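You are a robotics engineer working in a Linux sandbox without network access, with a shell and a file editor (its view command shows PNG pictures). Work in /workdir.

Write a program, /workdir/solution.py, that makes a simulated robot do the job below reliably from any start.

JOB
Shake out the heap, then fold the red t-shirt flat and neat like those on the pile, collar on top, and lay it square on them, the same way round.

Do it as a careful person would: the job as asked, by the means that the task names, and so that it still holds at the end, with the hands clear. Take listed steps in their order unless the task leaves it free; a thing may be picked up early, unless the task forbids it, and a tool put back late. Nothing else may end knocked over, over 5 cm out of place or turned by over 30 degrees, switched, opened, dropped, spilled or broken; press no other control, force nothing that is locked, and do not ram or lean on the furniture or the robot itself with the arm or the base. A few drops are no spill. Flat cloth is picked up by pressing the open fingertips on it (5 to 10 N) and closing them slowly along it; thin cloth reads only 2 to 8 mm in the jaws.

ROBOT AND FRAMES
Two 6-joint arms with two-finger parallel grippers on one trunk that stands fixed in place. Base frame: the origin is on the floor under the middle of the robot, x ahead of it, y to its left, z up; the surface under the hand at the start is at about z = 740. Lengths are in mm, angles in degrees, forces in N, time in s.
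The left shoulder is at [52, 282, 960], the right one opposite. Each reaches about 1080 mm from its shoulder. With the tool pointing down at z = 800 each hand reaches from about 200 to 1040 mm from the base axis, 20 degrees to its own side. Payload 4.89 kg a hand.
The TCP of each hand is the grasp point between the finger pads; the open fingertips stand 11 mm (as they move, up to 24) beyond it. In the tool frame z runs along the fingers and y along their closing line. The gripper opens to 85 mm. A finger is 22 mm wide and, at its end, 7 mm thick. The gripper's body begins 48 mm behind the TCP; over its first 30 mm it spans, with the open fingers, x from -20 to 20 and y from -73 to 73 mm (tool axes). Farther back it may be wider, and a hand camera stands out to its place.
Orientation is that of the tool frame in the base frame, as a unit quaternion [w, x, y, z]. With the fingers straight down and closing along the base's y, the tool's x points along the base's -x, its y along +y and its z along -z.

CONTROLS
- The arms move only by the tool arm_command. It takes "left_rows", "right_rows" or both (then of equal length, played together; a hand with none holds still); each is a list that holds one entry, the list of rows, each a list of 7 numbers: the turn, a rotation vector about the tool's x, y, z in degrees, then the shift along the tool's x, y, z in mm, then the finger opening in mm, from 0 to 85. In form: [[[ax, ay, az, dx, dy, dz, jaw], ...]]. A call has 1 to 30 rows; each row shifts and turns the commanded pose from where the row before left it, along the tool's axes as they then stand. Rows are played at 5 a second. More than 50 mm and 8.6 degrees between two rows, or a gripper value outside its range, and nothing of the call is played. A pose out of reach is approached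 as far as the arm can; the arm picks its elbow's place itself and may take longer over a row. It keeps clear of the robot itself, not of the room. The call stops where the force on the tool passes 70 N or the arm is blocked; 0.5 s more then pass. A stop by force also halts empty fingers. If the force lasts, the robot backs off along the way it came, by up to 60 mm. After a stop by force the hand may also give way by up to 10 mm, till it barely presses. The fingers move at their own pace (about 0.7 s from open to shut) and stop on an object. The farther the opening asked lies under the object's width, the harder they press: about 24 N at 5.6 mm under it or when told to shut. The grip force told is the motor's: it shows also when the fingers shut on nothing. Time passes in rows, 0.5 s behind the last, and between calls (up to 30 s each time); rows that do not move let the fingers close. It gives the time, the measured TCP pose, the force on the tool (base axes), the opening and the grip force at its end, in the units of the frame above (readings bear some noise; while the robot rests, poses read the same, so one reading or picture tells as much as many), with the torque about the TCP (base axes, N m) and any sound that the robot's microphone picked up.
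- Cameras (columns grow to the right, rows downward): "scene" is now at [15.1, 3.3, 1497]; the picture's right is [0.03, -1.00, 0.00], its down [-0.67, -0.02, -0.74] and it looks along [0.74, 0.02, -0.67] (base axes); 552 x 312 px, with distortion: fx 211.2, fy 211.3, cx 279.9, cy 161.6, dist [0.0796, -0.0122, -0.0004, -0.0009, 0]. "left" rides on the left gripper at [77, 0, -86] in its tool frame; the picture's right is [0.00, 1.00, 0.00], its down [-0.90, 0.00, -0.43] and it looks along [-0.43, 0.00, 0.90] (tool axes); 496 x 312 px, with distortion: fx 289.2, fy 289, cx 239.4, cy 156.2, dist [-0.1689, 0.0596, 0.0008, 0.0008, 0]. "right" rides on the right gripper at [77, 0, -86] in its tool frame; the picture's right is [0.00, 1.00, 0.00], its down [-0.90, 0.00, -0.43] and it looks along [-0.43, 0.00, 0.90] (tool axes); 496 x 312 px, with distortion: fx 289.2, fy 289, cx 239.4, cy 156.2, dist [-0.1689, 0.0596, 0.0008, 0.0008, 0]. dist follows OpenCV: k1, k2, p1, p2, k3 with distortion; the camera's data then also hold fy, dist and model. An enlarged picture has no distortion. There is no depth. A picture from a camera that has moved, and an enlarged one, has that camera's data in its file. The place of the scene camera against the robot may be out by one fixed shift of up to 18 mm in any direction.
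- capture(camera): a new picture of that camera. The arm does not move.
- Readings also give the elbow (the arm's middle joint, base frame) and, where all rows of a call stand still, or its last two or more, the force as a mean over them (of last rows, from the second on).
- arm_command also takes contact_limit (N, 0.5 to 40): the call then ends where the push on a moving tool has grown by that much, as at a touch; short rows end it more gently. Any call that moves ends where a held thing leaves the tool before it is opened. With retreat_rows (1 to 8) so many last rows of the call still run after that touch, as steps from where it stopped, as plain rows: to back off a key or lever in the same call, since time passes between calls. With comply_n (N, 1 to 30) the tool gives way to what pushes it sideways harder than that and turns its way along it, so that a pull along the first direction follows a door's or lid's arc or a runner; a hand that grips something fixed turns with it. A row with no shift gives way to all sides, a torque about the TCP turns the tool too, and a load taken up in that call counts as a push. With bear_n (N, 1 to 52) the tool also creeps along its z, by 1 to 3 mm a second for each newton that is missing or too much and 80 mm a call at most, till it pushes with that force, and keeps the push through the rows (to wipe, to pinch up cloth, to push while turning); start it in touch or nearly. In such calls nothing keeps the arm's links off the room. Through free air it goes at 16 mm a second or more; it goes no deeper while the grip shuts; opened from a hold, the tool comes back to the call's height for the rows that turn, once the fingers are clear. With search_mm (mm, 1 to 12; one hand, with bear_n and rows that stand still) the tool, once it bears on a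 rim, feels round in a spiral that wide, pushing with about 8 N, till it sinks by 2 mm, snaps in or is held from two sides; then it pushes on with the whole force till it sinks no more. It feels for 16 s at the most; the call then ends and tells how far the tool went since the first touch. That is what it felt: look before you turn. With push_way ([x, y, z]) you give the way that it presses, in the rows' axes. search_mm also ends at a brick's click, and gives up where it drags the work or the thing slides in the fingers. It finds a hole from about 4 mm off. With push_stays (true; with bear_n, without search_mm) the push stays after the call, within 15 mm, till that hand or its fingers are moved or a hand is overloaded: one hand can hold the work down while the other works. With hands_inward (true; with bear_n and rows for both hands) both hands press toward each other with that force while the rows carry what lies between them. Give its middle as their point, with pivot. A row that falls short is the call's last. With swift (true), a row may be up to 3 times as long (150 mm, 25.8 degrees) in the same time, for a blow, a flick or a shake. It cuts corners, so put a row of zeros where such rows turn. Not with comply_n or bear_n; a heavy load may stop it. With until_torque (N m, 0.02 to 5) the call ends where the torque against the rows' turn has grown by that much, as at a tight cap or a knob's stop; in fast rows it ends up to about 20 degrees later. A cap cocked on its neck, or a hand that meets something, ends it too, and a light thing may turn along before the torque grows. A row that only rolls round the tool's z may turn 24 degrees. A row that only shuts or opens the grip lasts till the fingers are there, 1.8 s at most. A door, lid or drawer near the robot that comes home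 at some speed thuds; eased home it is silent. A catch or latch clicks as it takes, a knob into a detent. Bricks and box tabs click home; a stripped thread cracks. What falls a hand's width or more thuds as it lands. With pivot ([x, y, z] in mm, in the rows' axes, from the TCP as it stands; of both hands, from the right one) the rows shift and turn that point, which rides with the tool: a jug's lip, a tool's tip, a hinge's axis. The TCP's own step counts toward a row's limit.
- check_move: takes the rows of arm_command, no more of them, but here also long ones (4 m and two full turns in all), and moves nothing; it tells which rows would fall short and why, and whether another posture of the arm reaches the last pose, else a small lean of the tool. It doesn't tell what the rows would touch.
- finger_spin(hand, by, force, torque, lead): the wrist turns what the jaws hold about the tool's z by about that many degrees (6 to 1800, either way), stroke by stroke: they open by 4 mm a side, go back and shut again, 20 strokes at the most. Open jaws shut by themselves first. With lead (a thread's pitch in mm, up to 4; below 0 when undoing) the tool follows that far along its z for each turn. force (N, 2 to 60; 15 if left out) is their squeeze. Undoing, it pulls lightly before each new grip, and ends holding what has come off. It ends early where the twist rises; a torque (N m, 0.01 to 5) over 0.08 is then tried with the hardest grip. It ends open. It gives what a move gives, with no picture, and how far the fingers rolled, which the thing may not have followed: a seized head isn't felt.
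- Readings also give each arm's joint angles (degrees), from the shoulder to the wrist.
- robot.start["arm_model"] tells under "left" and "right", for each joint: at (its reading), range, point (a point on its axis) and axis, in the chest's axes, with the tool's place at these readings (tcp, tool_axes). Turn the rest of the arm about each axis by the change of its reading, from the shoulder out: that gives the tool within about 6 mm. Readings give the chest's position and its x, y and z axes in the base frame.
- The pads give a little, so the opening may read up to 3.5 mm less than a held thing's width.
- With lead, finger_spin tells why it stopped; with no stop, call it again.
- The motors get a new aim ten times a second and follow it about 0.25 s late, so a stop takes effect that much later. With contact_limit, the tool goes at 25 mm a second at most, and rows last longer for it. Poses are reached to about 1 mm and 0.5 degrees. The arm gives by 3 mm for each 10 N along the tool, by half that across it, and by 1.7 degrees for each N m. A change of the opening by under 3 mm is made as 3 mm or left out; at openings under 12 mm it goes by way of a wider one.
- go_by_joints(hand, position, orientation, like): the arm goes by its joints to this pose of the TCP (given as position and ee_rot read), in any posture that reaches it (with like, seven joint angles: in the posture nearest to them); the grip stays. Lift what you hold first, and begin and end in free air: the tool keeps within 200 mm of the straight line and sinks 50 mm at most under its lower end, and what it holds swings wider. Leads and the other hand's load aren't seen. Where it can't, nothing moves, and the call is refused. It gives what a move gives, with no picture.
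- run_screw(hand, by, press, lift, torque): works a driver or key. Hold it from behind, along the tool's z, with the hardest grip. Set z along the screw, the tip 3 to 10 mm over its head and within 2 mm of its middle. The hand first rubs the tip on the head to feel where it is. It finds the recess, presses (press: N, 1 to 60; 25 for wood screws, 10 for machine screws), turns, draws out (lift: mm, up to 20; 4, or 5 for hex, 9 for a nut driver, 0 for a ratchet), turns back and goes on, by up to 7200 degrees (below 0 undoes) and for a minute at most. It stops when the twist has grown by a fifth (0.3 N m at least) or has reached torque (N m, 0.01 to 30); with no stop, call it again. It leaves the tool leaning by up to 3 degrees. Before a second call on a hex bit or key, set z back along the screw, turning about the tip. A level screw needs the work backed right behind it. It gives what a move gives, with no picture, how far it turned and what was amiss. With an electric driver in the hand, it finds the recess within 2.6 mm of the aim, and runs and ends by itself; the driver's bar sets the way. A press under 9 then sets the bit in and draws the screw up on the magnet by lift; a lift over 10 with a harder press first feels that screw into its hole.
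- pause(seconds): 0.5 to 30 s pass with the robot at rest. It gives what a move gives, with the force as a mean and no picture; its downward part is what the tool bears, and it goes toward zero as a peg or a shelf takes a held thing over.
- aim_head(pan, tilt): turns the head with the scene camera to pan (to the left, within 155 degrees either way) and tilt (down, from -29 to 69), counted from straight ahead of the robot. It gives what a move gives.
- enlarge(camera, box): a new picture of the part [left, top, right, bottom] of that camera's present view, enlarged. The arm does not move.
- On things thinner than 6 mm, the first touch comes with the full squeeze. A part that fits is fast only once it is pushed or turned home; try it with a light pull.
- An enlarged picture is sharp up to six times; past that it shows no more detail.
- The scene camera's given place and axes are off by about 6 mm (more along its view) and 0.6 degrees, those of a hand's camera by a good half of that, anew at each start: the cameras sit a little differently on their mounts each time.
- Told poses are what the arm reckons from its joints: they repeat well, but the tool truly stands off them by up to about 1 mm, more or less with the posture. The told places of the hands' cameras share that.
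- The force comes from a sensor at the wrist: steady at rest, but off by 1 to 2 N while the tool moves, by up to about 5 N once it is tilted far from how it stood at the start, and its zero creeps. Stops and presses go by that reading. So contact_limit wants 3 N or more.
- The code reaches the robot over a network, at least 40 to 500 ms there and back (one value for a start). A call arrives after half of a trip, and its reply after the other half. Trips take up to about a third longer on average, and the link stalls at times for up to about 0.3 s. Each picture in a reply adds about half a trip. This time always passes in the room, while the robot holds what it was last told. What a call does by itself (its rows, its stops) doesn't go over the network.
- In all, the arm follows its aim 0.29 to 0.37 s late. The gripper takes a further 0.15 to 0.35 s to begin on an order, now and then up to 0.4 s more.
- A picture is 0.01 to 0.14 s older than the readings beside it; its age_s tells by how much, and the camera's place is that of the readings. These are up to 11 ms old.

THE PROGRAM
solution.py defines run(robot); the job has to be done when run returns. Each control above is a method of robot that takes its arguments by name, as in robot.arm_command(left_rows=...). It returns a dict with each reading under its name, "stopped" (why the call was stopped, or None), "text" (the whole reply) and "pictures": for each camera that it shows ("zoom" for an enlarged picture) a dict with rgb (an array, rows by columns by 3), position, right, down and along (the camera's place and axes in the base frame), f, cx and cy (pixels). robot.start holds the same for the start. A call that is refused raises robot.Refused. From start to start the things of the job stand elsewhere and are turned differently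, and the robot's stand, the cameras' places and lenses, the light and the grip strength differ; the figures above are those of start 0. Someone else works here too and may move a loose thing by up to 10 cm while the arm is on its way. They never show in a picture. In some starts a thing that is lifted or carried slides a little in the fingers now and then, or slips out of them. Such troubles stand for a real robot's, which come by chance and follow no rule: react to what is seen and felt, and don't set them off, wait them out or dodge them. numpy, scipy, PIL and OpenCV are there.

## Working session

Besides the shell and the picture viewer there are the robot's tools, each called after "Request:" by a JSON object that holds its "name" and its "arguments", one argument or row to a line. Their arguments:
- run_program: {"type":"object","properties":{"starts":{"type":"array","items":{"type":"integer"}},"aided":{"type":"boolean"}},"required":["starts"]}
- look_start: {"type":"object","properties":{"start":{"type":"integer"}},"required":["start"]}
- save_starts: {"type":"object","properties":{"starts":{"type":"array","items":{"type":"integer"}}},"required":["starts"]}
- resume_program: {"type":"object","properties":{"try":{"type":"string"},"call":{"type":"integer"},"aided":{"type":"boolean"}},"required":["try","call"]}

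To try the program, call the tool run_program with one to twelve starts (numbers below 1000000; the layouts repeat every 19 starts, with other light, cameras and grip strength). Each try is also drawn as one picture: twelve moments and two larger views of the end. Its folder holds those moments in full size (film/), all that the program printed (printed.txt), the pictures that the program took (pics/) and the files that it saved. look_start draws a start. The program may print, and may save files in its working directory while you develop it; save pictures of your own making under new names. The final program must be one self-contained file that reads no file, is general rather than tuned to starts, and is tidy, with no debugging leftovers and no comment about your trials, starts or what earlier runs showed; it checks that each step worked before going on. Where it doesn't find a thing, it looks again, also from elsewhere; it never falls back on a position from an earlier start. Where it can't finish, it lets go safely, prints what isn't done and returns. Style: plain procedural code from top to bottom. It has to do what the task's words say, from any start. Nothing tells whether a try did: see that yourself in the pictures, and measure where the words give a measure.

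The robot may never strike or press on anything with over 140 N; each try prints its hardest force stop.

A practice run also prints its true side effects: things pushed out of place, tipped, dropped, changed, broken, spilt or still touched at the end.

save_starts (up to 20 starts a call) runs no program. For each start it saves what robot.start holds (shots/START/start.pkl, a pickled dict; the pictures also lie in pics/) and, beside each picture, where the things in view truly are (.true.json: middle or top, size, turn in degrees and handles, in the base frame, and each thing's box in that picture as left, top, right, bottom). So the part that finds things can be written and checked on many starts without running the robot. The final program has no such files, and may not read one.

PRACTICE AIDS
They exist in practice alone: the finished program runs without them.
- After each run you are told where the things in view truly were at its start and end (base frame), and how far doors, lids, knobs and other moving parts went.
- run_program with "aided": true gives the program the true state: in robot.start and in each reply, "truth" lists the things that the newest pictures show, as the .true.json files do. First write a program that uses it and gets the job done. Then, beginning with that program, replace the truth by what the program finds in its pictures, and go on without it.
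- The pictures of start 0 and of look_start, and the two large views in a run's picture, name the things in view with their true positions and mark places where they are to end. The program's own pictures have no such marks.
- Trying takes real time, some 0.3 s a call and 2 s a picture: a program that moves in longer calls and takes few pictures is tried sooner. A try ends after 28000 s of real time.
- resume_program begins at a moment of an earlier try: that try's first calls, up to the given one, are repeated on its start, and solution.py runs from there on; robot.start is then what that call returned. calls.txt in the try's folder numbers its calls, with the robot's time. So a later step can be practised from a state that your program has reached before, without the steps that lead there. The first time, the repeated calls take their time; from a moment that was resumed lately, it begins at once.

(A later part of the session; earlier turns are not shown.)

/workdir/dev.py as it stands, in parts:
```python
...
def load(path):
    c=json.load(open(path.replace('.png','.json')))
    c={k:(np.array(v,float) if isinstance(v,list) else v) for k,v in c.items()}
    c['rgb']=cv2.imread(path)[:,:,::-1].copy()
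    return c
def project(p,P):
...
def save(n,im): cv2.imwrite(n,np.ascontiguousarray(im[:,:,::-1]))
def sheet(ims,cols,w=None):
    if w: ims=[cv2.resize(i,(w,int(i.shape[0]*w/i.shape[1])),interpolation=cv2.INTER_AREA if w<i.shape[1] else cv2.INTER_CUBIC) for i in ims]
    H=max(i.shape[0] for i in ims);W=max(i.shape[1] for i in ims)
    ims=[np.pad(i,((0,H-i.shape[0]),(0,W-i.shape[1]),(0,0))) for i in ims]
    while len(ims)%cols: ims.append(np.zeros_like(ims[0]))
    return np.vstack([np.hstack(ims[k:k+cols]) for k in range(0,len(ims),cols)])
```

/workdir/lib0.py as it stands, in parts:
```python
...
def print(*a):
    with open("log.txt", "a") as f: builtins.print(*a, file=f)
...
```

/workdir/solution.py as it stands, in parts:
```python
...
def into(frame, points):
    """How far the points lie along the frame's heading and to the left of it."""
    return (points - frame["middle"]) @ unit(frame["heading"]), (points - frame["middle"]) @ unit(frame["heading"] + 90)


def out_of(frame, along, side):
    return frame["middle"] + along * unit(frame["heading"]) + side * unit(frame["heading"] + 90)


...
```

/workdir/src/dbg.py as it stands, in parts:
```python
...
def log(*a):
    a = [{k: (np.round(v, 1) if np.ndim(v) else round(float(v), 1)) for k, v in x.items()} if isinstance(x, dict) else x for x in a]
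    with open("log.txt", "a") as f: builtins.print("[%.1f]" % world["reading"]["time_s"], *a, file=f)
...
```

View /workdir/v/a.png

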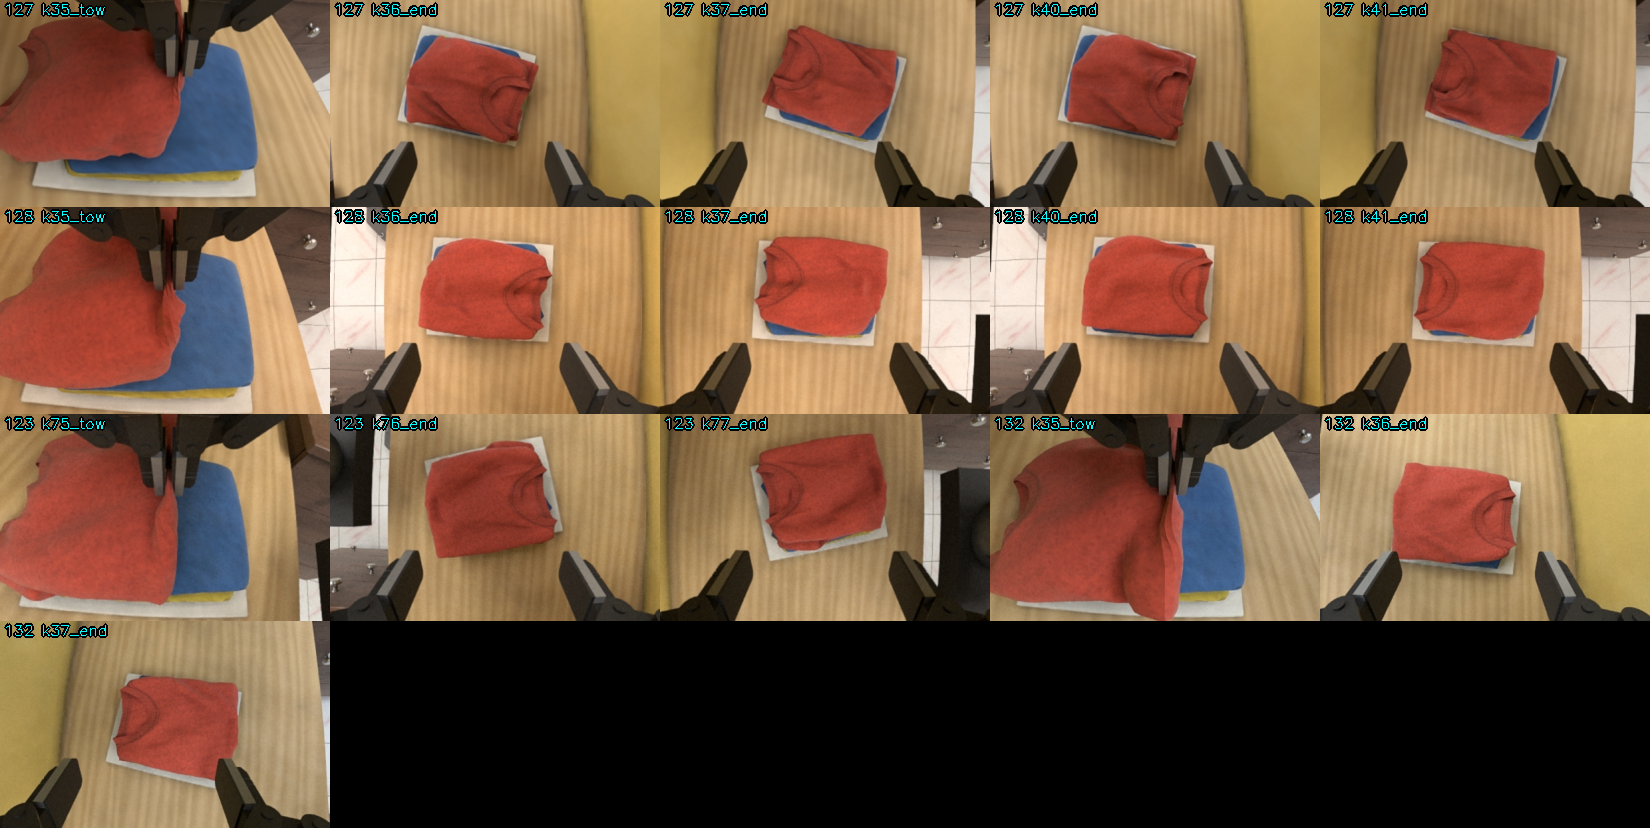

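View /workdir/runs/027_start127/film.png

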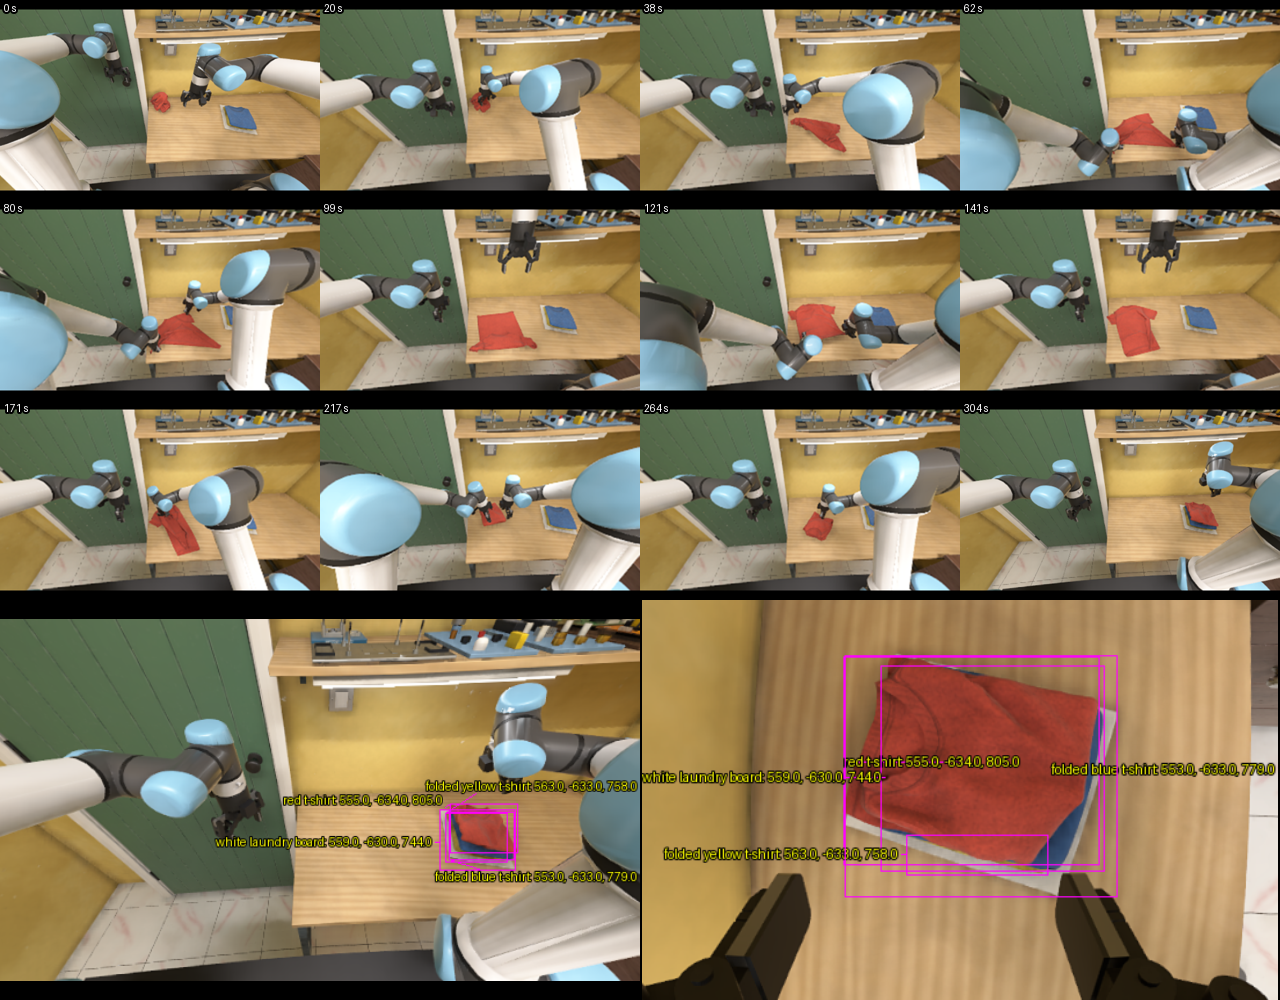

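```bash
cd /workdir && for f in runs/02[67]_start*/log.txt; do awk -v f=$f '/on pile/{p=1;o=$0} /DONE|GAVE/{p=0} p&&/pinched/{sub(/.* r \[/,""); print f, substr(o,10,90), " | ", $0}' $f; done | cut -c6-220; grep -h "last \[" runs/027_start123/log.txt | cut -c1-120; ALL=1 N=12 W=130 python seq.py 027 123,124,126
```

```text
026_start41/log.txt  on pile [[-13.0, 9.0], [-8.0, 8.0], [-8.0, 3.0]] [18. -3.] slid [0.2 3. ]  |   382 -604   54   -4    0    0] F[-0.3 -1.4  7.2] gap 4.3
026_start41/log.txt  on pile [[1.0, 4.0], [2.0, 2.0], [-6.0, -1.0]] [21. -8.] slid [0. 0.]  |   233 -657   55   85    0    0] F[ 2.1 -1.   6.8] gap 3.9
026_start41/log.txt  on pile [[-8.0, 10.0], [-4.0, 7.0], [-7.0, -2.0]] [21. -4.] slid [0.2 3. ]  |   229 -658   55   87    0    0] F[2.2 0.1 6.9] gap 5.1
026_start41/log.txt  on pile [[-18.0, 15.0], [-7.0, 7.0], [-2.0, -1.0]] [-9. 19.] slid [0.1 1. ]  |   382 -609   56   -3    0    0] F[-0.5 -1.9  6.7] gap 7.4
026_start56/log.txt  on pile [[-7.0, 19.0], [-3.0, 15.0], [-2.0, 10.0]] [3. 2.] slid [0.3 2. ]  |   389 -568   55   -8    1    0] F[0.2 0.2 6.7] gap 3.2
026_start65/log.txt  on pile [[19.0, 0.0], [8.0, -6.0], [-7.0, -7.0]] [13. -1.] slid [0. 0.]  |   259 -712   56  -23    0    0] F[0.4 2.3 7.4] gap 3.5
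026_start65/log.txt  on pile [[9.0, 9.0], [1.0, 3.0], [-9.0, -3.0]] [18. -5.] slid [0. 0.]  |   150 -581   54   67    0    0] F[ 0.9 -1.3  8.1] gap 4.1
026_start65/log.txt  on pile [[0.0, 9.0], [1.0, 5.0], [-1.0, 3.0]] [24. -9.] slid [-5.5  2.3]  |   145 -580   54   67    0    0] F[ 1.7 -1.2  7.7] gap 4.1
026_start76/log.txt  on pile [[-2.0, 13.0], [-1.0, 6.0], [-5.0, -4.0]] [17. -7.] slid [0. 0.]  |   262 -681   54  110    0    0] F[1.4 0.3 6.2] gap 3.6
026_start80/log.txt  on pile [[-17.0, 19.0], [-7.0, 15.0], [2.0, 4.0]] [9. 9.] slid [0.7 2.9]  |   239 -604   56  -14    0    0] F[-0.1 -1.5  7.1] gap 3.1
026_start81/log.txt  on pile [[25.0, 6.0], [10.0, 1.0], [5.0, -11.0]] [10.  1.] slid [0. 0.]  |   335 -753   54    6    0    0] F[-0.8 -0.5  7.5] gap 2.2
026_start81/log.txt   on pile [[20.0, 19.0], [8.0, 9.0], [3.0, -4.0]] [14. -5.] slid [0. 0.]  |   173 -676   56   97    0    0] F[-0.6 -0.8  7.5] gap 5.9
026_start82/log.txt   on pile [[-11.0, 11.0], [-2.0, 8.0], [1.0, -4.0]] [26. -5.] slid [-1.   2.8]  |   205 -636   56  109    1    0] F[3.6 0.5 7.1] gap 5.2
026_start82/log.txt   on pile [[-19.0, 4.0], [-5.0, 4.0], [4.0, -4.0]] [ 6. 13.] slid [-0.3  0.9]  |   324 -534   55   19    0    0] F[1.6 0.5 5.5] gap 3.2
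026_start87/log.txt  on pile [[-5.0, 19.0], [-1.0, 14.0], [-1.0, 11.0]] [7. 3.] slid [0. 0.]  |   326 -650   57   -4    0    0] F[-0.3 -2.9  5.7] gap 3.8
026_start88/log.txt  on pile [[-7.0, -0.0], [-1.0, -6.0], [2.0, -11.0]] [18. -4.] slid [0. 0.]  |   188 -563   54   61    0    0] F[ 2.2 -1.9  7.7] gap 3.6
027_start119/log.txt  on pile [[-20.0, 22.0], [-8.0, 15.0], [-4.0, 4.0]] [ 1. 14.] slid [-0.3  3. ]  |   319 -610   57    6    0   -1] F[-0.1 -2.1  7. ] gap 4.0
027_start124/log.txt  on pile [[-11.0, 10.0], [-6.0, 9.0], [-5.0, -1.0]] [-2. 17.] slid [-0.  3.]  |   287 -596   55    0    1    0] F[ 0.2 -1.9  5.7] gap 4.0
027_start126/log.txt  on pile [[-5.0, 19.0], [-1.0, 11.0], [-1.0, -4.0]] [-4. 21.] slid [0. 0.]  |   365 -578   55  -30    0    0] F[ 0.1 -1.6  6.8] gap 2.9
027_start126/log.txt  on pile [[-6.0, 20.0], [-0.0, 13.0], [7.0, 2.0]] [ 5. 11.] slid [0. 0.]  |   364 -579   57  -30    0    0] F[-1.4 -1.3  5.8] gap 2.9
027_start127/log.txt  on pile [[-14.0, 7.0], [-10.0, -4.0], [-9.0, -1.0]] [20. -4.] slid [0.7 2.9]  |   362 -669   57  -13    0    0] F[-0.1 -0.7  6.4] gap 4.8
027_start128/log.txt  on pile [[-17.0, 6.0], [-5.0, 7.0], [-6.0, -3.0]] [ 7. 16.] slid [0.1 5. ]  |   296 -576   55   -2    0    0] F[ 1.1 -0.1  6.4] gap 3.6
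027_start129/log.txt  on pile [[-14.0, 16.0], [-9.0, 16.0], [5.0, 7.0]] [1. 9.] slid [0.9 3.9]  |   343 -579   55  -13    0    0] F[0.1 0.  1.9] gap 0.0
027_start129/log.txt  on pile [[-31.0, 17.0], [-13.0, 15.0], [7.0, 7.0]] [5. 9.] slid [0.9 3.9]  |   342 -597   54  -13    0    0] F[-0.3 -0.5  6.2] gap 1.8
027_start129/log.txt  on pile [[-20.0, 16.0], [-5.0, 14.0], [7.0, 4.0]] [7. 7.] slid [0.9 3.9]  |   343 -588   56  -13    1    0] F[1.  0.2 6.7] gap 3.1
[15.3] last [] area 32044 long 245.0 hem None
[39.4] last ['drawn'] area 57560 long 472.0 hem None
[76.3] last ['tips'] area 88488 long 472.0 hem None
[96.1] last ['failed'] area 91248 long 472.0 hem None
[114.1] last ['failed'] area 94148 long 477.0 hem None
[143.0] last ['drawn'] area 51652 long 462.0 hem None
[175.6] last ['tips'] area 84536 long 484.0 hem None
[202.9] last ['tips'] area 93196 long 454.0 hem (-81, 416, 293, np.float64(20.8))
[234.9] last ['tips'] area 66864 long 442.0 hem None
[266.0] last ['tips'] area 59536 long 420.0 hem None
[296.6] last ['tips'] area 59352 long 419.0 hem None
[321.7] last ['drawn'] area 49552 long 400.0 hem None
[350.8] last ['tips'] area 70484 long 418.0 hem None
[380.8] last ['tips'] area 106064 long 482.0 hem (3, 357, 318, np.float64(4.5))
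[412.9] last ['hem'] area 140556 long 504.0 hem (-171, 439, 319, np.float64(5.1))
[439.0] last ['drawn'] area 58804 long 435.0 hem None
[469.5] last ['tips'] area 83720 long 473.0 hem None
[501.7] last ['tips'] area 103188 long 464.0 hem (-3, 334, 320, np.float64(7.5))
[532.9] last ['hem'] area 138524 long 513.0 hem (-171, 438, 322, np.float64(5.1))
```

View /workdir/v/a.png

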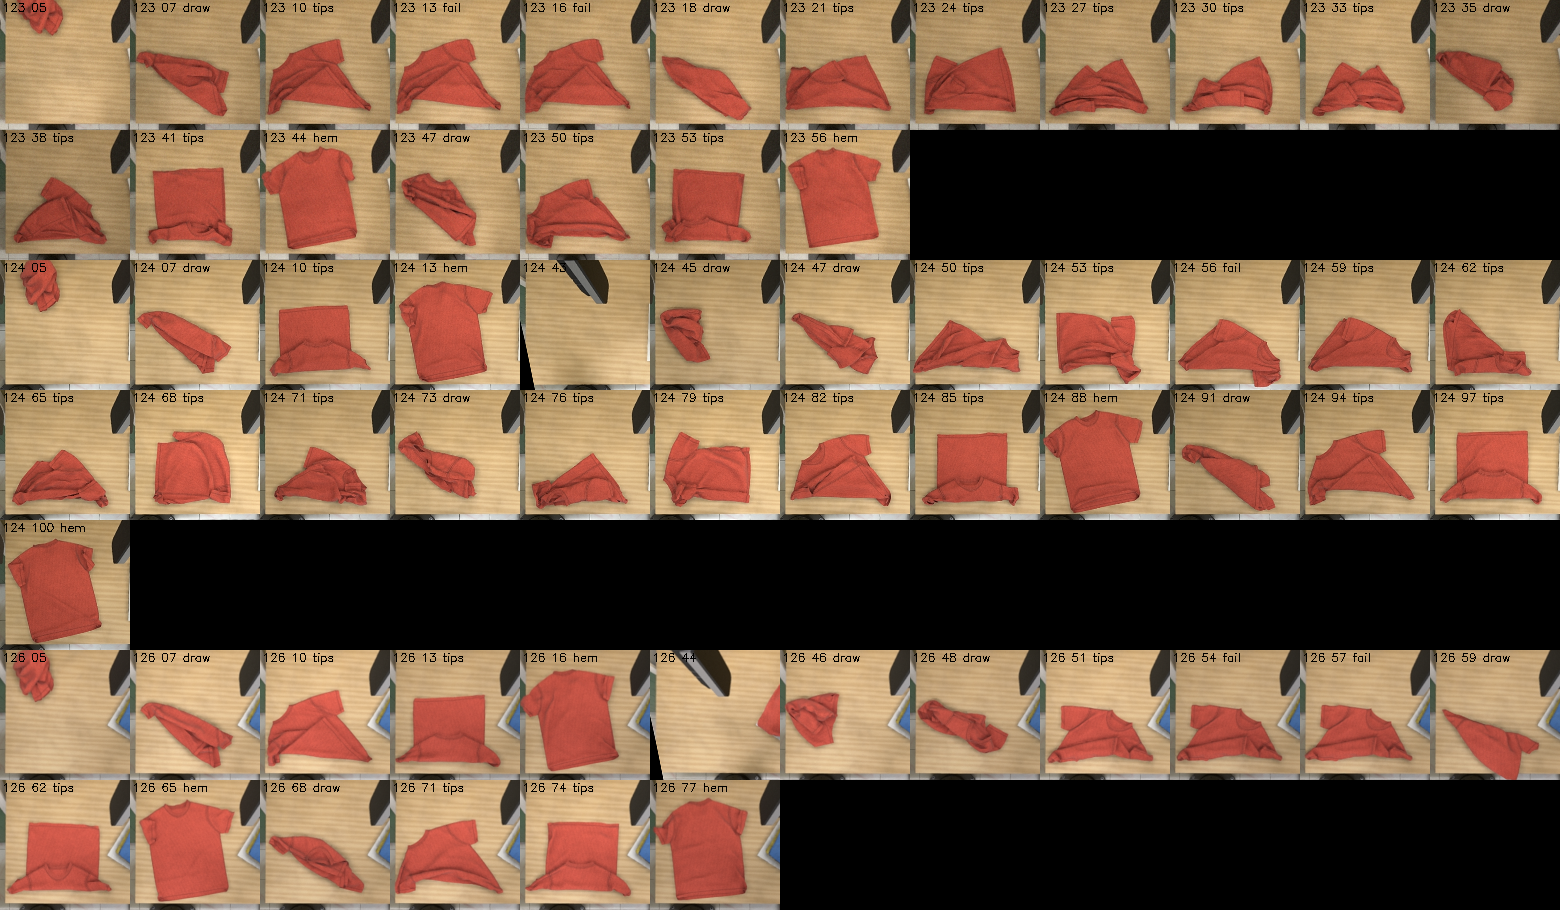

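```bash
cd /workdir && python - <<'EOF'
import pickle,glob,re
for d in sorted(glob.glob('runs/027_start*')):
    f=sorted(glob.glob(d+'/k*_end.pkl'),key=lambda f:int(re.findall(r'/k(\d+)',f)[0]))[-1]
    t=pickle.load(open(f,'rb'))['truth']
    L=open(d+'/log.txt').read().splitlines()
    print(d[-3:],{k:v for k,v in t.items() if k not in('name','box','own_corners')})
    print('    ',[l for l in L if '  B ' in l][-1][14:200]); print('    ',[l for l in L if 'on pile' in l][-1][9:90],[l for l in L if 'packet' in l][-1].split('sizes')[1])
EOF
```

```text
114 {'centre': [626.0, -524.0, 804.0], 'corners': [[516.0, -480.0, 803.0], [559.0, -624.0, 820.0], [743.0, -579.0, 798.0], [696.0, -405.0, 791.0]], 'top_z': 828.0, 'lies_open': 0.25, 'neck': [739.0, -479.0, 791.0]}
     B {'centre': [647.0, -519.0, 779.0], 'size': [189.0, 229.0, 21.0], 'yaw': -71.0, 'tilt': 0, 'foot_top_z': [769.0, 790.0]}
      on pile [[3.0, 2.0], [-2.0, -5.0], [-3.0, -10.0]] [ 3. 13.] slid [0. 0.]  [-6.4 15.2] out 7 corners [12.  9.]
115 {'centre': [520.0, -798.0, 803.0], 'corners': [[405.0, -761.0, 804.0], [459.0, -907.0, 799.0], [650.0, -839.0, 797.0], [575.0, -667.0, 801.0]], 'top_z': 831.0, 'lies_open': 0.28, 'neck': [633.0, -754.0, 791.0]}
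     B {'centre': [536.0, -792.0, 779.0], 'size': [189.0, 229.0, 21.0], 'yaw': -62.0, 'tilt': 0, 'foot_top_z': [769.0, 790.0]}
      on pile [[8.0, 11.0], [10.0, 9.0], [10.0, -3.0]] [ 4. 11.] slid [0. 0.]  [14.2 10.5] out 4 corners [18. 20.]
119 {'centre': [513.0, -780.0, 803.0], 'corners': [[414.0, -713.0, 805.0], [429.0, -874.0, 813.0], [615.0, -867.0, 788.0], [605.0, -681.0, 809.0]], 'top_z': 826.0, 'lies_open': 0.26, 'neck': [631.0, -760.0, 791.0]}
     B {'centre': [525.0, -780.0, 779.0], 'size': [189.0, 229.0, 21.0], 'yaw': -83.0, 'tilt': 0, 'foot_top_z': [769.0, 790.0]}
      on pile [[8.0, 4.0], [10.0, -3.0], [7.0, -7.0]] [10.  1.] slid [0. 0.]  [ 5.9 13.8] out 4 corners [18. 10.]
123 {'centre': [422.0, -503.0, 804.0], 'corners': [[327.0, -434.0, 806.0], [338.0, -604.0, 799.0], [544.0, -572.0, 802.0], [515.0, -399.0, 794.0]], 'top_z': 832.0, 'lies_open': 0.27, 'neck': [535.0, -492.0, 791.0]}
     B {'centre': [436.0, -492.0, 779.0], 'size': [189.0, 229.0, 21.0], 'yaw': -77.0, 'tilt': 0, 'foot_top_z': [769.0, 790.0]}
      on pile [[3.0, 20.0], [-5.0, 16.0], [-2.0, 11.0]] [-1. 14.] slid [0. 0.]  [12.4 13.5] out 8 corners [31. 14.]
124 {'centre': [462.0, -778.0, 805.0], 'corners': [[368.0, -696.0, 807.0], [369.0, -857.0, 801.0], [570.0, -865.0, 805.0], [569.0, -706.0, 806.0]], 'top_z': 831.0, 'lies_open': 0.26, 'neck': [577.0, -778.0, 793.0]}
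      B {'centre': [481.0, -777.0, 779.0], 'size': [189.0, 229.0, 21.0], 'yaw': -91.0, 'tilt': 0, 'foot_top_z': [769.0, 790.0]}
       on pile [[-8.0, 9.0], [-1.0, 7.0], [-1.0, -0.0]] [-1. 14.] slid [-0.  1.]  [ 1.9 16.2] out 2 corners [10. 18.]
126 {'centre': [512.0, -516.0, 803.0], 'corners': [[383.0, -538.0, 808.0], [544.0, -651.0, 799.0], [644.0, -507.0, 809.0], [488.0, -392.0, 803.0]], 'top_z': 826.0, 'lies_open': 0.29, 'neck': [615.0, -583.0, 792.0]}
     B {'centre': [516.0, -522.0, 779.0], 'size': [189.0, 229.0, 21.0], 'yaw': -120.0, 'tilt': 0, 'foot_top_z': [769.0, 790.0]}
      on pile [[7.0, 13.0], [8.0, 9.0], [11.0, -0.0]] [13.  9.] slid [0. 0.]  [15.1 20.2] out 3 corners [22. 16.]
127 {'centre': [555.0, -634.0, 805.0], 'corners': [[442.0, -693.0, 799.0], [642.0, -742.0, 795.0], [692.0, -580.0, 793.0], [500.0, -539.0, 799.0]], 'top_z': 836.0, 'lies_open': 0.25, 'neck': [659.0, -665.0, 806.0]}
     B {'centre': [553.0, -633.0, 779.0], 'size': [189.0, 229.0, 21.0], 'yaw': -104.0, 'tilt': 0, 'foot_top_z': [769.0, 790.0]}
      on pile [[-3.0, -5.0], [-1.0, -3.0], [-6.0, -3.0]] [13. -7.] slid [0. 0.]  [-7.9  5.9] out 4 corners [30.  9.]
128 {'centre': [522.0, -598.0, 806.0], 'corners': [[417.0, -668.0, 809.0], [621.0, -679.0, 803.0], [636.0, -526.0, 799.0], [459.0, -518.0, 805.0]], 'top_z': 832.0, 'lies_open': 0.24, 'neck': [639.0, -602.0, 799.0]}
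     B {'centre': [536.0, -601.0, 779.0], 'size': [189.0, 229.0, 21.0], 'yaw': -92.0, 'tilt': 0, 'foot_top_z': [769.0, 790.0]}
      on pile [[-9.0, -3.0], [2.0, -3.0], [-2.0, -9.0]] [ 6. 10.] slid [0.1 3. ]  [-7.  12.6] out 5 corners [33.  5.]
129 {'centre': [567.0, -494.0, 805.0], 'corners': [[452.0, -546.0, 807.0], [636.0, -611.0, 789.0], [694.0, -448.0, 796.0], [517.0, -379.0, 799.0]], 'top_z': 839.0, 'lies_open': 0.27, 'neck': [681.0, -526.0, 795.0]}
     B {'centre': [573.0, -496.0, 779.0], 'size': [189.0, 229.0, 21.0], 'yaw': -104.0, 'tilt': 0, 'foot_top_z': [769.0, 790.0]}
      on pile [[-5.0, 6.0], [3.0, 1.0], [10.0, -7.0]] [11.  0.] slid [0. 0.]  [0.1 8.8] out 7 corners [15.  9.]
130 {'centre': [616.0, -461.0, 805.0], 'corners': [[516.0, -522.0, 807.0], [691.0, -571.0, 807.0], [750.0, -426.0, 816.0], [546.0, -352.0, 808.0]], 'top_z': 836.0, 'lies_open': 0.26, 'neck': [737.0, -475.0, 812.0]}
     B {'centre': [634.0, -465.0, 779.0], 'size': [189.0, 229.0, 21.0], 'yaw': -103.0, 'tilt': 0, 'foot_top_z': [769.0, 790.0]}
      on pile [[-6.0, 2.0], [0.0, -3.0], [5.0, -3.0]] [ 3. 12.] slid [0. 0.]  [-5.  15.2] out 6 corners [10. 19.]
131 {'centre': [527.0, -680.0, 804.0], 'corners': [[416.0, -635.0, 806.0], [470.0, -791.0, 820.0], [648.0, -737.0, 790.0], [591.0, -562.0, 806.0]], 'top_z': 829.0, 'lies_open': 0.27, 'neck': [645.0, -642.0, 791.0]}
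     B {'centre': [543.0, -672.0, 779.0], 'size': [189.0, 229.0, 21.0], 'yaw': -70.0, 'tilt': 0, 'foot_top_z': [769.0, 790.0]}
      on pile [[4.0, 9.0], [5.0, 9.0], [-3.0, 7.0]] [ 5. 10.] slid [0. 0.]  [ 9.4 14. ] out 3 corners [19.  8.]
132 {'centre': [605.0, -486.0, 804.0], 'corners': [[507.0, -563.0, 805.0], [709.0, -571.0, 791.0], [720.0, -417.0, 802.0], [529.0, -393.0, 812.0]], 'top_z': 828.0, 'lies_open': 0.25, 'neck': [721.0, -505.0, 797.0]}
     B {'centre': [621.0, -494.0, 779.0], 'size': [189.0, 229.0, 21.0], 'yaw': -99.0, 'tilt': 0, 'foot_top_z': [769.0, 790.0]}
      on pile [[1.0, -8.0], [5.0, -3.0], [4.0, -2.0]] [ 6. 10.] slid [0. 0.]  [-2.7 16.1] out 5 corners [29. 13.]
```

```bash
cd /workdir && cat > tb.py <<'EOF'
import pickle,glob,re,sys,ast
from dev import *
import solution as S
ims=[]
for d in sorted(glob.glob('runs/%s_start*'%sys.argv[1])):
    srt=lambda g:sorted(glob.glob(d+g),key=lambda f:int(re.findall(r'/k(\d+)',f)[0]))
    p=pickle.load(open(srt('/k*_end.pkl')[-1],'rb')); t=p['truth']
    L=open(d+'/log.txt').read().splitlines()
    B=ast.literal_eval([l for l in L if '  B ' in l][-1].split(' B ')[1])
    fr=dict(middle=np.array(B['centre'][:2]),heading=B['yaw']+90)
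    f=lambda q:np.round(np.array(S.into(fr,np.array(q)[...,:2])).T).astype(int).tolist()
    m=re.search(r"\[ *([-\d.]+), +([-\d.]+) *\].*'heading': ([-\d.]+)",[l for l in L if '] pile' in l][-1])
    mine=np.array([float(m.group(1)),float(m.group(2))])+p['corner'][:2]
    print(d[-3:],'centre',f(t['centre']),'corners',sorted(f(t['corners'])),'neck',f(t['neck']),'top',t['top_z']-790,'| my pile',f(mine),round(float(m.group(3))-fr['heading'],1))
    if len(ims)<4:
        q=pickle.load(open(srt('/k*_pile.pkl')[-1],'rb')); im=q['rgb'].copy(); im=cv2.resize(im,None,fx=1.5,fy=1.5)
        for z,col in ((29,(255,0,0)),(50,(0,255,0))):
            c=np.array([S.out_of(fr,a*114.5,b*94.5) for a,b in ((1,1),(1,-1),(-1,-1),(-1,1))])-p['corner'][:2]
            cv2.polylines(im,[np.int32(S.project(q,c,z)*1.5)],True,col)
        ims.append(im)
save('v/a.png',sheet(ims,2))
EOF
python tb.py 027
```

```text
Traceback (most recent call last):
  File "/workdir/tb.py", line 13, in <module>
    mine=np.array([float(m.group(1)),float(m.group(2))])+p['corner'][:2]
                         ^^^^^^^
AttributeError: 'NoneType' object has no attribute 'group'
```

View /workdir/v/a.png

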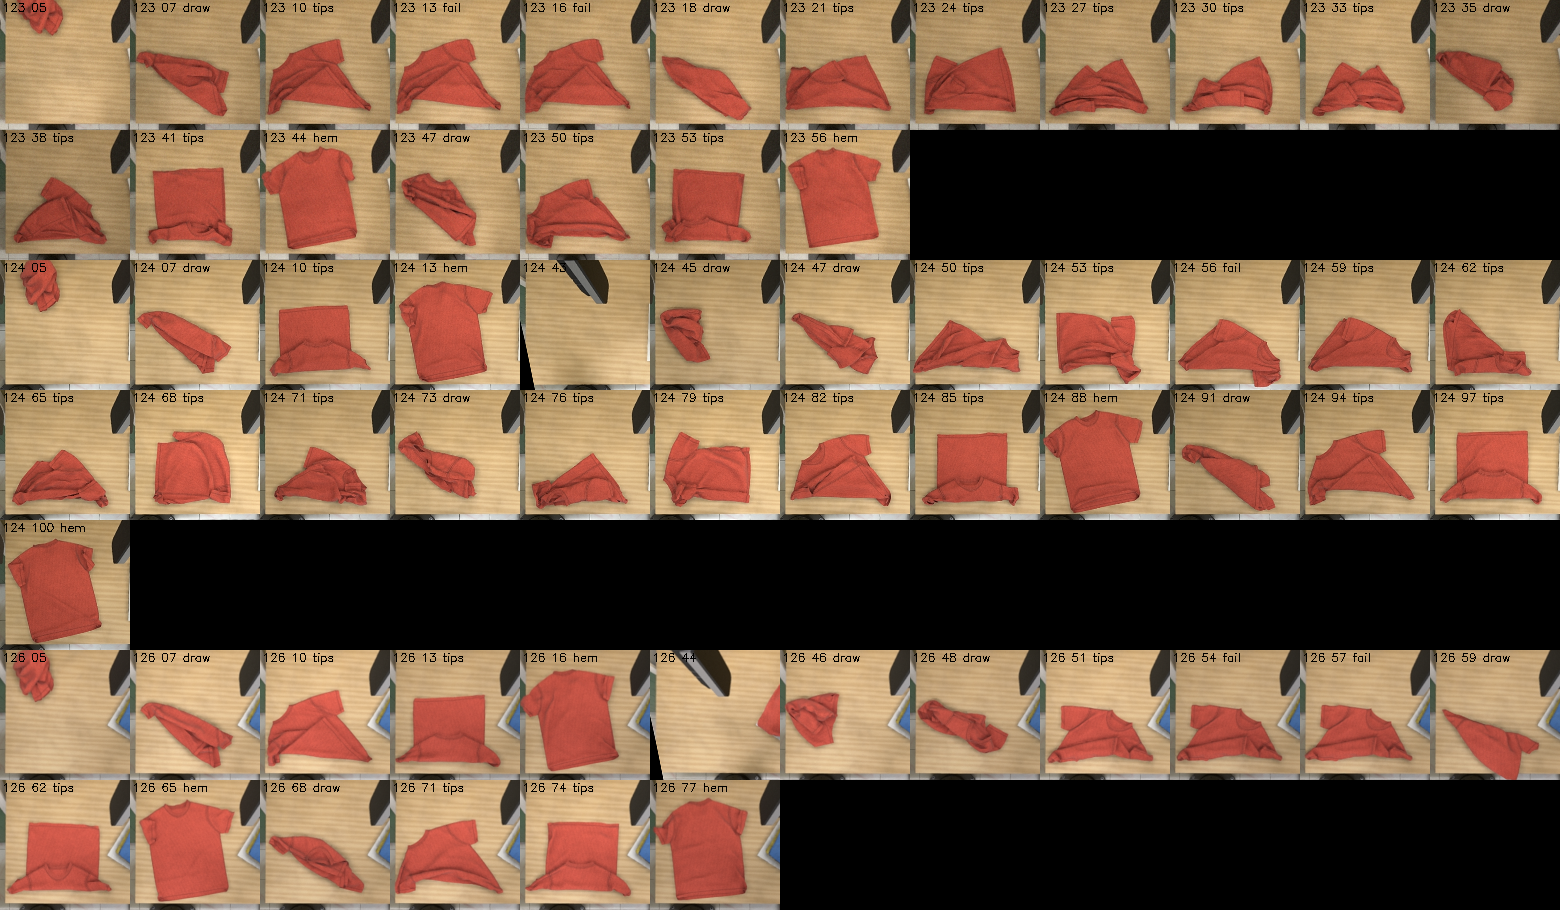

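```bash
cd /workdir && sed -i "s/if '\] pile' in l\]\[-1\])/if '] pile {' in l][-1].split('middle')[1])/" tb.py && grep '\] pile' runs/027_start114/log.txt && python tb.py 027
```

```text
[215.0] pile {'middle': array([ 343. , -661.1]), 'length': 215.5, 'heading': 20.7, 'width': 172.0}Traceback (most recent call last):
  File "/workdir/tb.py", line 13, in <module>
    mine=np.array([float(m.group(1)),float(m.group(2))])+p['corner'][:2]
                         ^^^^^^^
AttributeError: 'NoneType' object has no attribute 'group'
```

View /workdir/v/a.png

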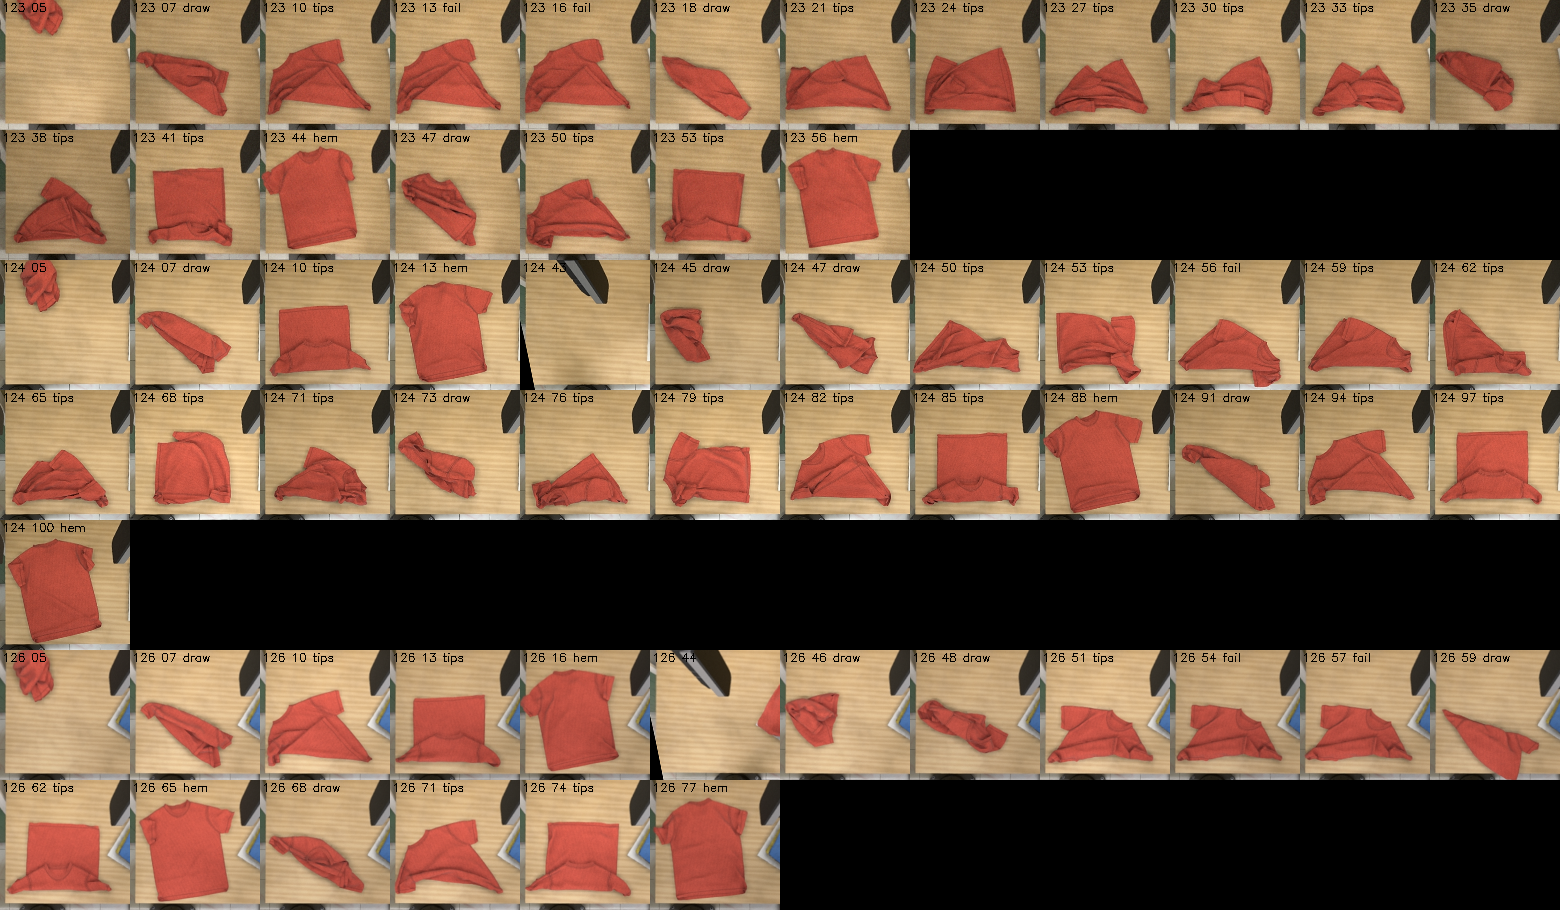

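```bash
cd /workdir && sed -i 's/(\[-\\d.\]+), +(/([-\\d.]+) *, +(/' tb.py && python tb.py 027
```

```text
114 centre [-21, 2] corners [[-117, -71], [-111, 80], [71, -88], [83, 92]] neck [100, 8] top 38.0 | my pile [-2, 1] 1.7
115 centre [-17, 2] corners [[-122, -65], [-101, 89], [79, -95], [93, 92]] neck [103, -12] top 41.0 | my pile [-2, 1] 1.0
119 centre [-12, 1] corners [[-107, -82], [-102, 80], [79, -97], [91, 89]] neck [108, 7] top 36.0 | my pile [-4, -5] -0.6
123 centre [-16, -8] corners [[-121, -87], [-93, 81], [87, -102], [98, 73]] neck [96, -22] top 42.0 | my pile [-2, 0] 1.3
124 centre [-19, -1] corners [[-114, 79], [-111, -82], [87, 73], [91, -86]] neck [96, 1] top 41.0 | my pile [-3, 0] 1.6
126 centre [-6, 3] corners [[-107, -80], [-89, 99], [89, -98], [103, 77]] neck [116, -3] top 36.0 | my pile [1, 0] -0.3
127 centre [2, 0] corners [[-93, -85], [-74, 78], [113, -84], [122, 85]] neck [111, -5] top 46.0 | my pile [-2, 1] 1.2
128 centre [-14, 3] corners [[-117, -71], [-80, 80], [88, -75], [97, 78]] neck [103, 3] top 42.0 | my pile [-1, 0] 0.5
129 centre [-6, 0] corners [[-105, -78], [-83, 100], [89, -96], [106, 76]] neck [112, -3] top 49.0 | my pile [-1, 0] 1.1
130 centre [-18, 0] corners [[-111, 90], [-102, -82], [79, -90], [104, 64]] neck [103, 13] top 46.0 | my pile [-3, 1] 1.5
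131 centre [-18, -2] corners [[-109, -87], [-107, 78], [76, -97], [83, 87]] neck [106, -7] top 39.0 | my pile [-2, -1] 1.0
132 centre [-17, 5] corners [[-107, 85], [-102, -86], [86, 92], [99, -62]] neck [100, 5] top 38.0 | my pile [-3, 1] 1.4
```

View /workdir/v/a.png

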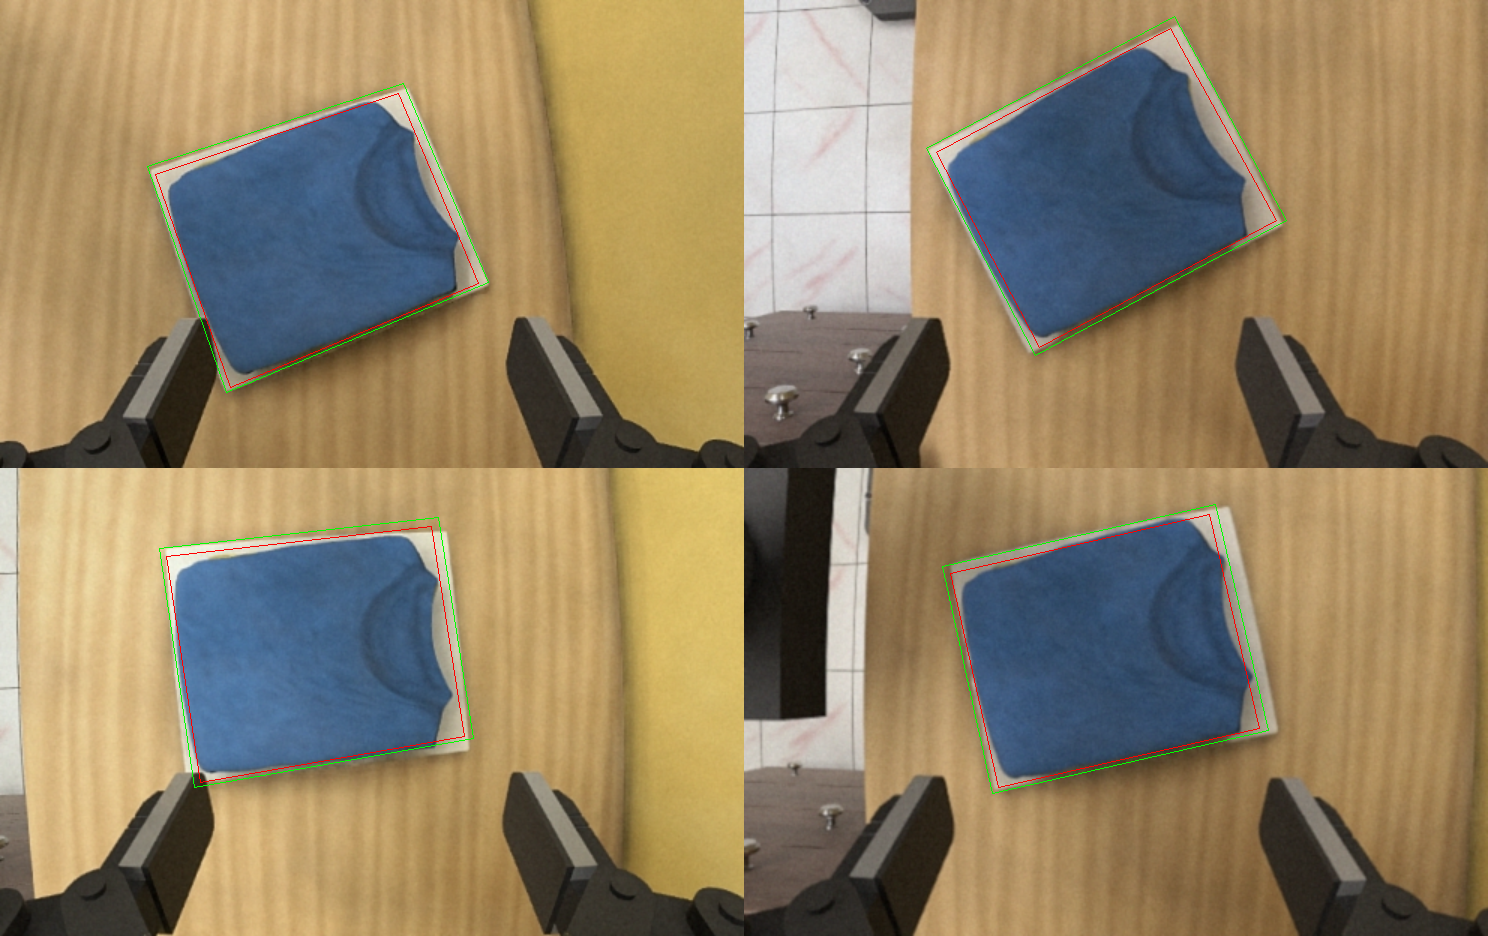

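```bash
cd /workdir && for s in 114 115 119 127 128 129 130 131 132; do echo -n "$s: "; awk '/spread/{p=1} p&&/ (look|strip|halved|pinched|laid|end) call/{n=$2} p&&/ T \[/{printf "%s %d, ", substr(n,1,4), $NF}' runs/027_start$s/log.txt; echo; done; grep -il "pat\b\|press" old/*/*.py old/*.py 2>/dev/null | head; cat src/e_exp.py | head -40
```

```text
114: look 33, pinc 33, laid 33, pinc 33, laid 31, pinc 28, laid 38, pinc 38, laid 38, stri 38, pinc 38, laid 49, halv 48, pinc 43, laid 44, pinc 44, laid 90, end 88, 
115: look 34, pinc 33, laid 33, pinc 33, laid 33, pinc 33, laid 37, pinc 37, laid 37, stri 37, pinc 37, laid 42, halv 39, pinc 36, laid 42, pinc 44, laid 91, end 91, 
119: look 25, pinc 25, laid 31, pinc 27, laid 27, pinc 27, laid 38, pinc 39, laid 41, stri 40, pinc 40, laid 45, halv 45, pinc 40, laid 39, pinc 43, laid 90, end 88, pinc 87, end 86, 
127: look 34, pinc 34, laid 34, pinc 34, laid 32, pinc 31, laid 41, pinc 35, laid 39, stri 36, pinc 36, laid 47, halv 42, pinc 37, laid 46, pinc 40, laid 98, end 97, pinc 93, end 96, 
128: look 22, pinc 22, laid 32, pinc 34, laid 33, pinc 26, laid 34, pinc 34, laid 34, stri 33, pinc 31, laid 48, halv 45, pinc 39, laid 42, pinc 37, laid 98, end 93, pinc 93, end 92, 
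129: look 25, pinc 25, laid 31, pinc 29, laid 30, pinc 28, laid 38, pinc 41, laid 40, stri 41, pinc 41, laid 41, halv 40, pinc 36, laid 39, pinc 35, laid 93, end 93, pinc 93, end 94, pinc 95, end 95, pinc 98, end 99, 
130: look 35, pinc 35, laid 35, pinc 35, laid 36, pinc 36, laid 35, pinc 36, laid 48, stri 47, pinc 47, laid 46, halv 45, pinc 41, laid 40, pinc 42, laid 98, end 96, 
131: look 24, pinc 22, laid 28, pinc 28, laid 28, pinc 26, laid 28, pinc 29, laid 42, stri 41, pinc 39, laid 47, halv 47, pinc 41, laid 45, pinc 47, laid 93, end 89, 
132: look 31, pinc 30, laid 29, pinc 29, laid 29, pinc 29, laid 46, pinc 33, laid 39, stri 39, pinc 36, laid 41, halv 39, pinc 38, laid 46, pinc 47, laid 91, end 88, 
old/017/c_unfold.py
old/017/dbg.py
old/019/c_unfold.py
old/019/dbg.py
old/025/c_unfold.py
old/025/dbg.py
old/026/c_unfold.py
old/026/dbg.py
old/026/solution027.py
old/src_010/c_unfold.py


def resume(robot, corner):
    corner = np.array(corner, float)
    chest = (np.array([-200, -520, 0]) - corner, np.array([120, 520, 950]) - corner, 0)
    world.update(robot=robot, reading=robot.start, corner=corner, boxes=ROOM + [chest],
                 jaw={h: 85.0 if robot.start[h + "_finger_gap"] > 12 else 0.0 for h in HANDS})


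def snap(at, half=230):
    tag("s")
    p = DEV["leftpic"]
    uv = project(p, np.array(at[:2], float), at[2]); r = half * p["f"] / length(np.array(at) - p["position"])
    take_picture("left", np.clip([uv[0] - r, uv[1] - r * .75, uv[0] + r, uv[1] + r * .75], 0, [495, 311, 495, 311]))


def watch():
    move({"left": dict(at=[200, 60, 200], yaw=-90, lean=[0, -50])}, step=80)
    tag("w"); DEV["leftpic"] = take_picture("left")


def run(robot):
    global TOW
    TOW = tuple(map(float, VARIANT.split()))
    resume(robot, [350, -116, 740])
    pile = dict(middle=np.array([260.0, -719.0]), heading=-4.0, length=213.4, width=170.6)
    tag("half"); picture = take_picture("right")
    outline = outline_of(largest(red(top_view(picture, TABLE_GRID, PACKET))))
    finish(picture, outline, 13.0, pile)
```

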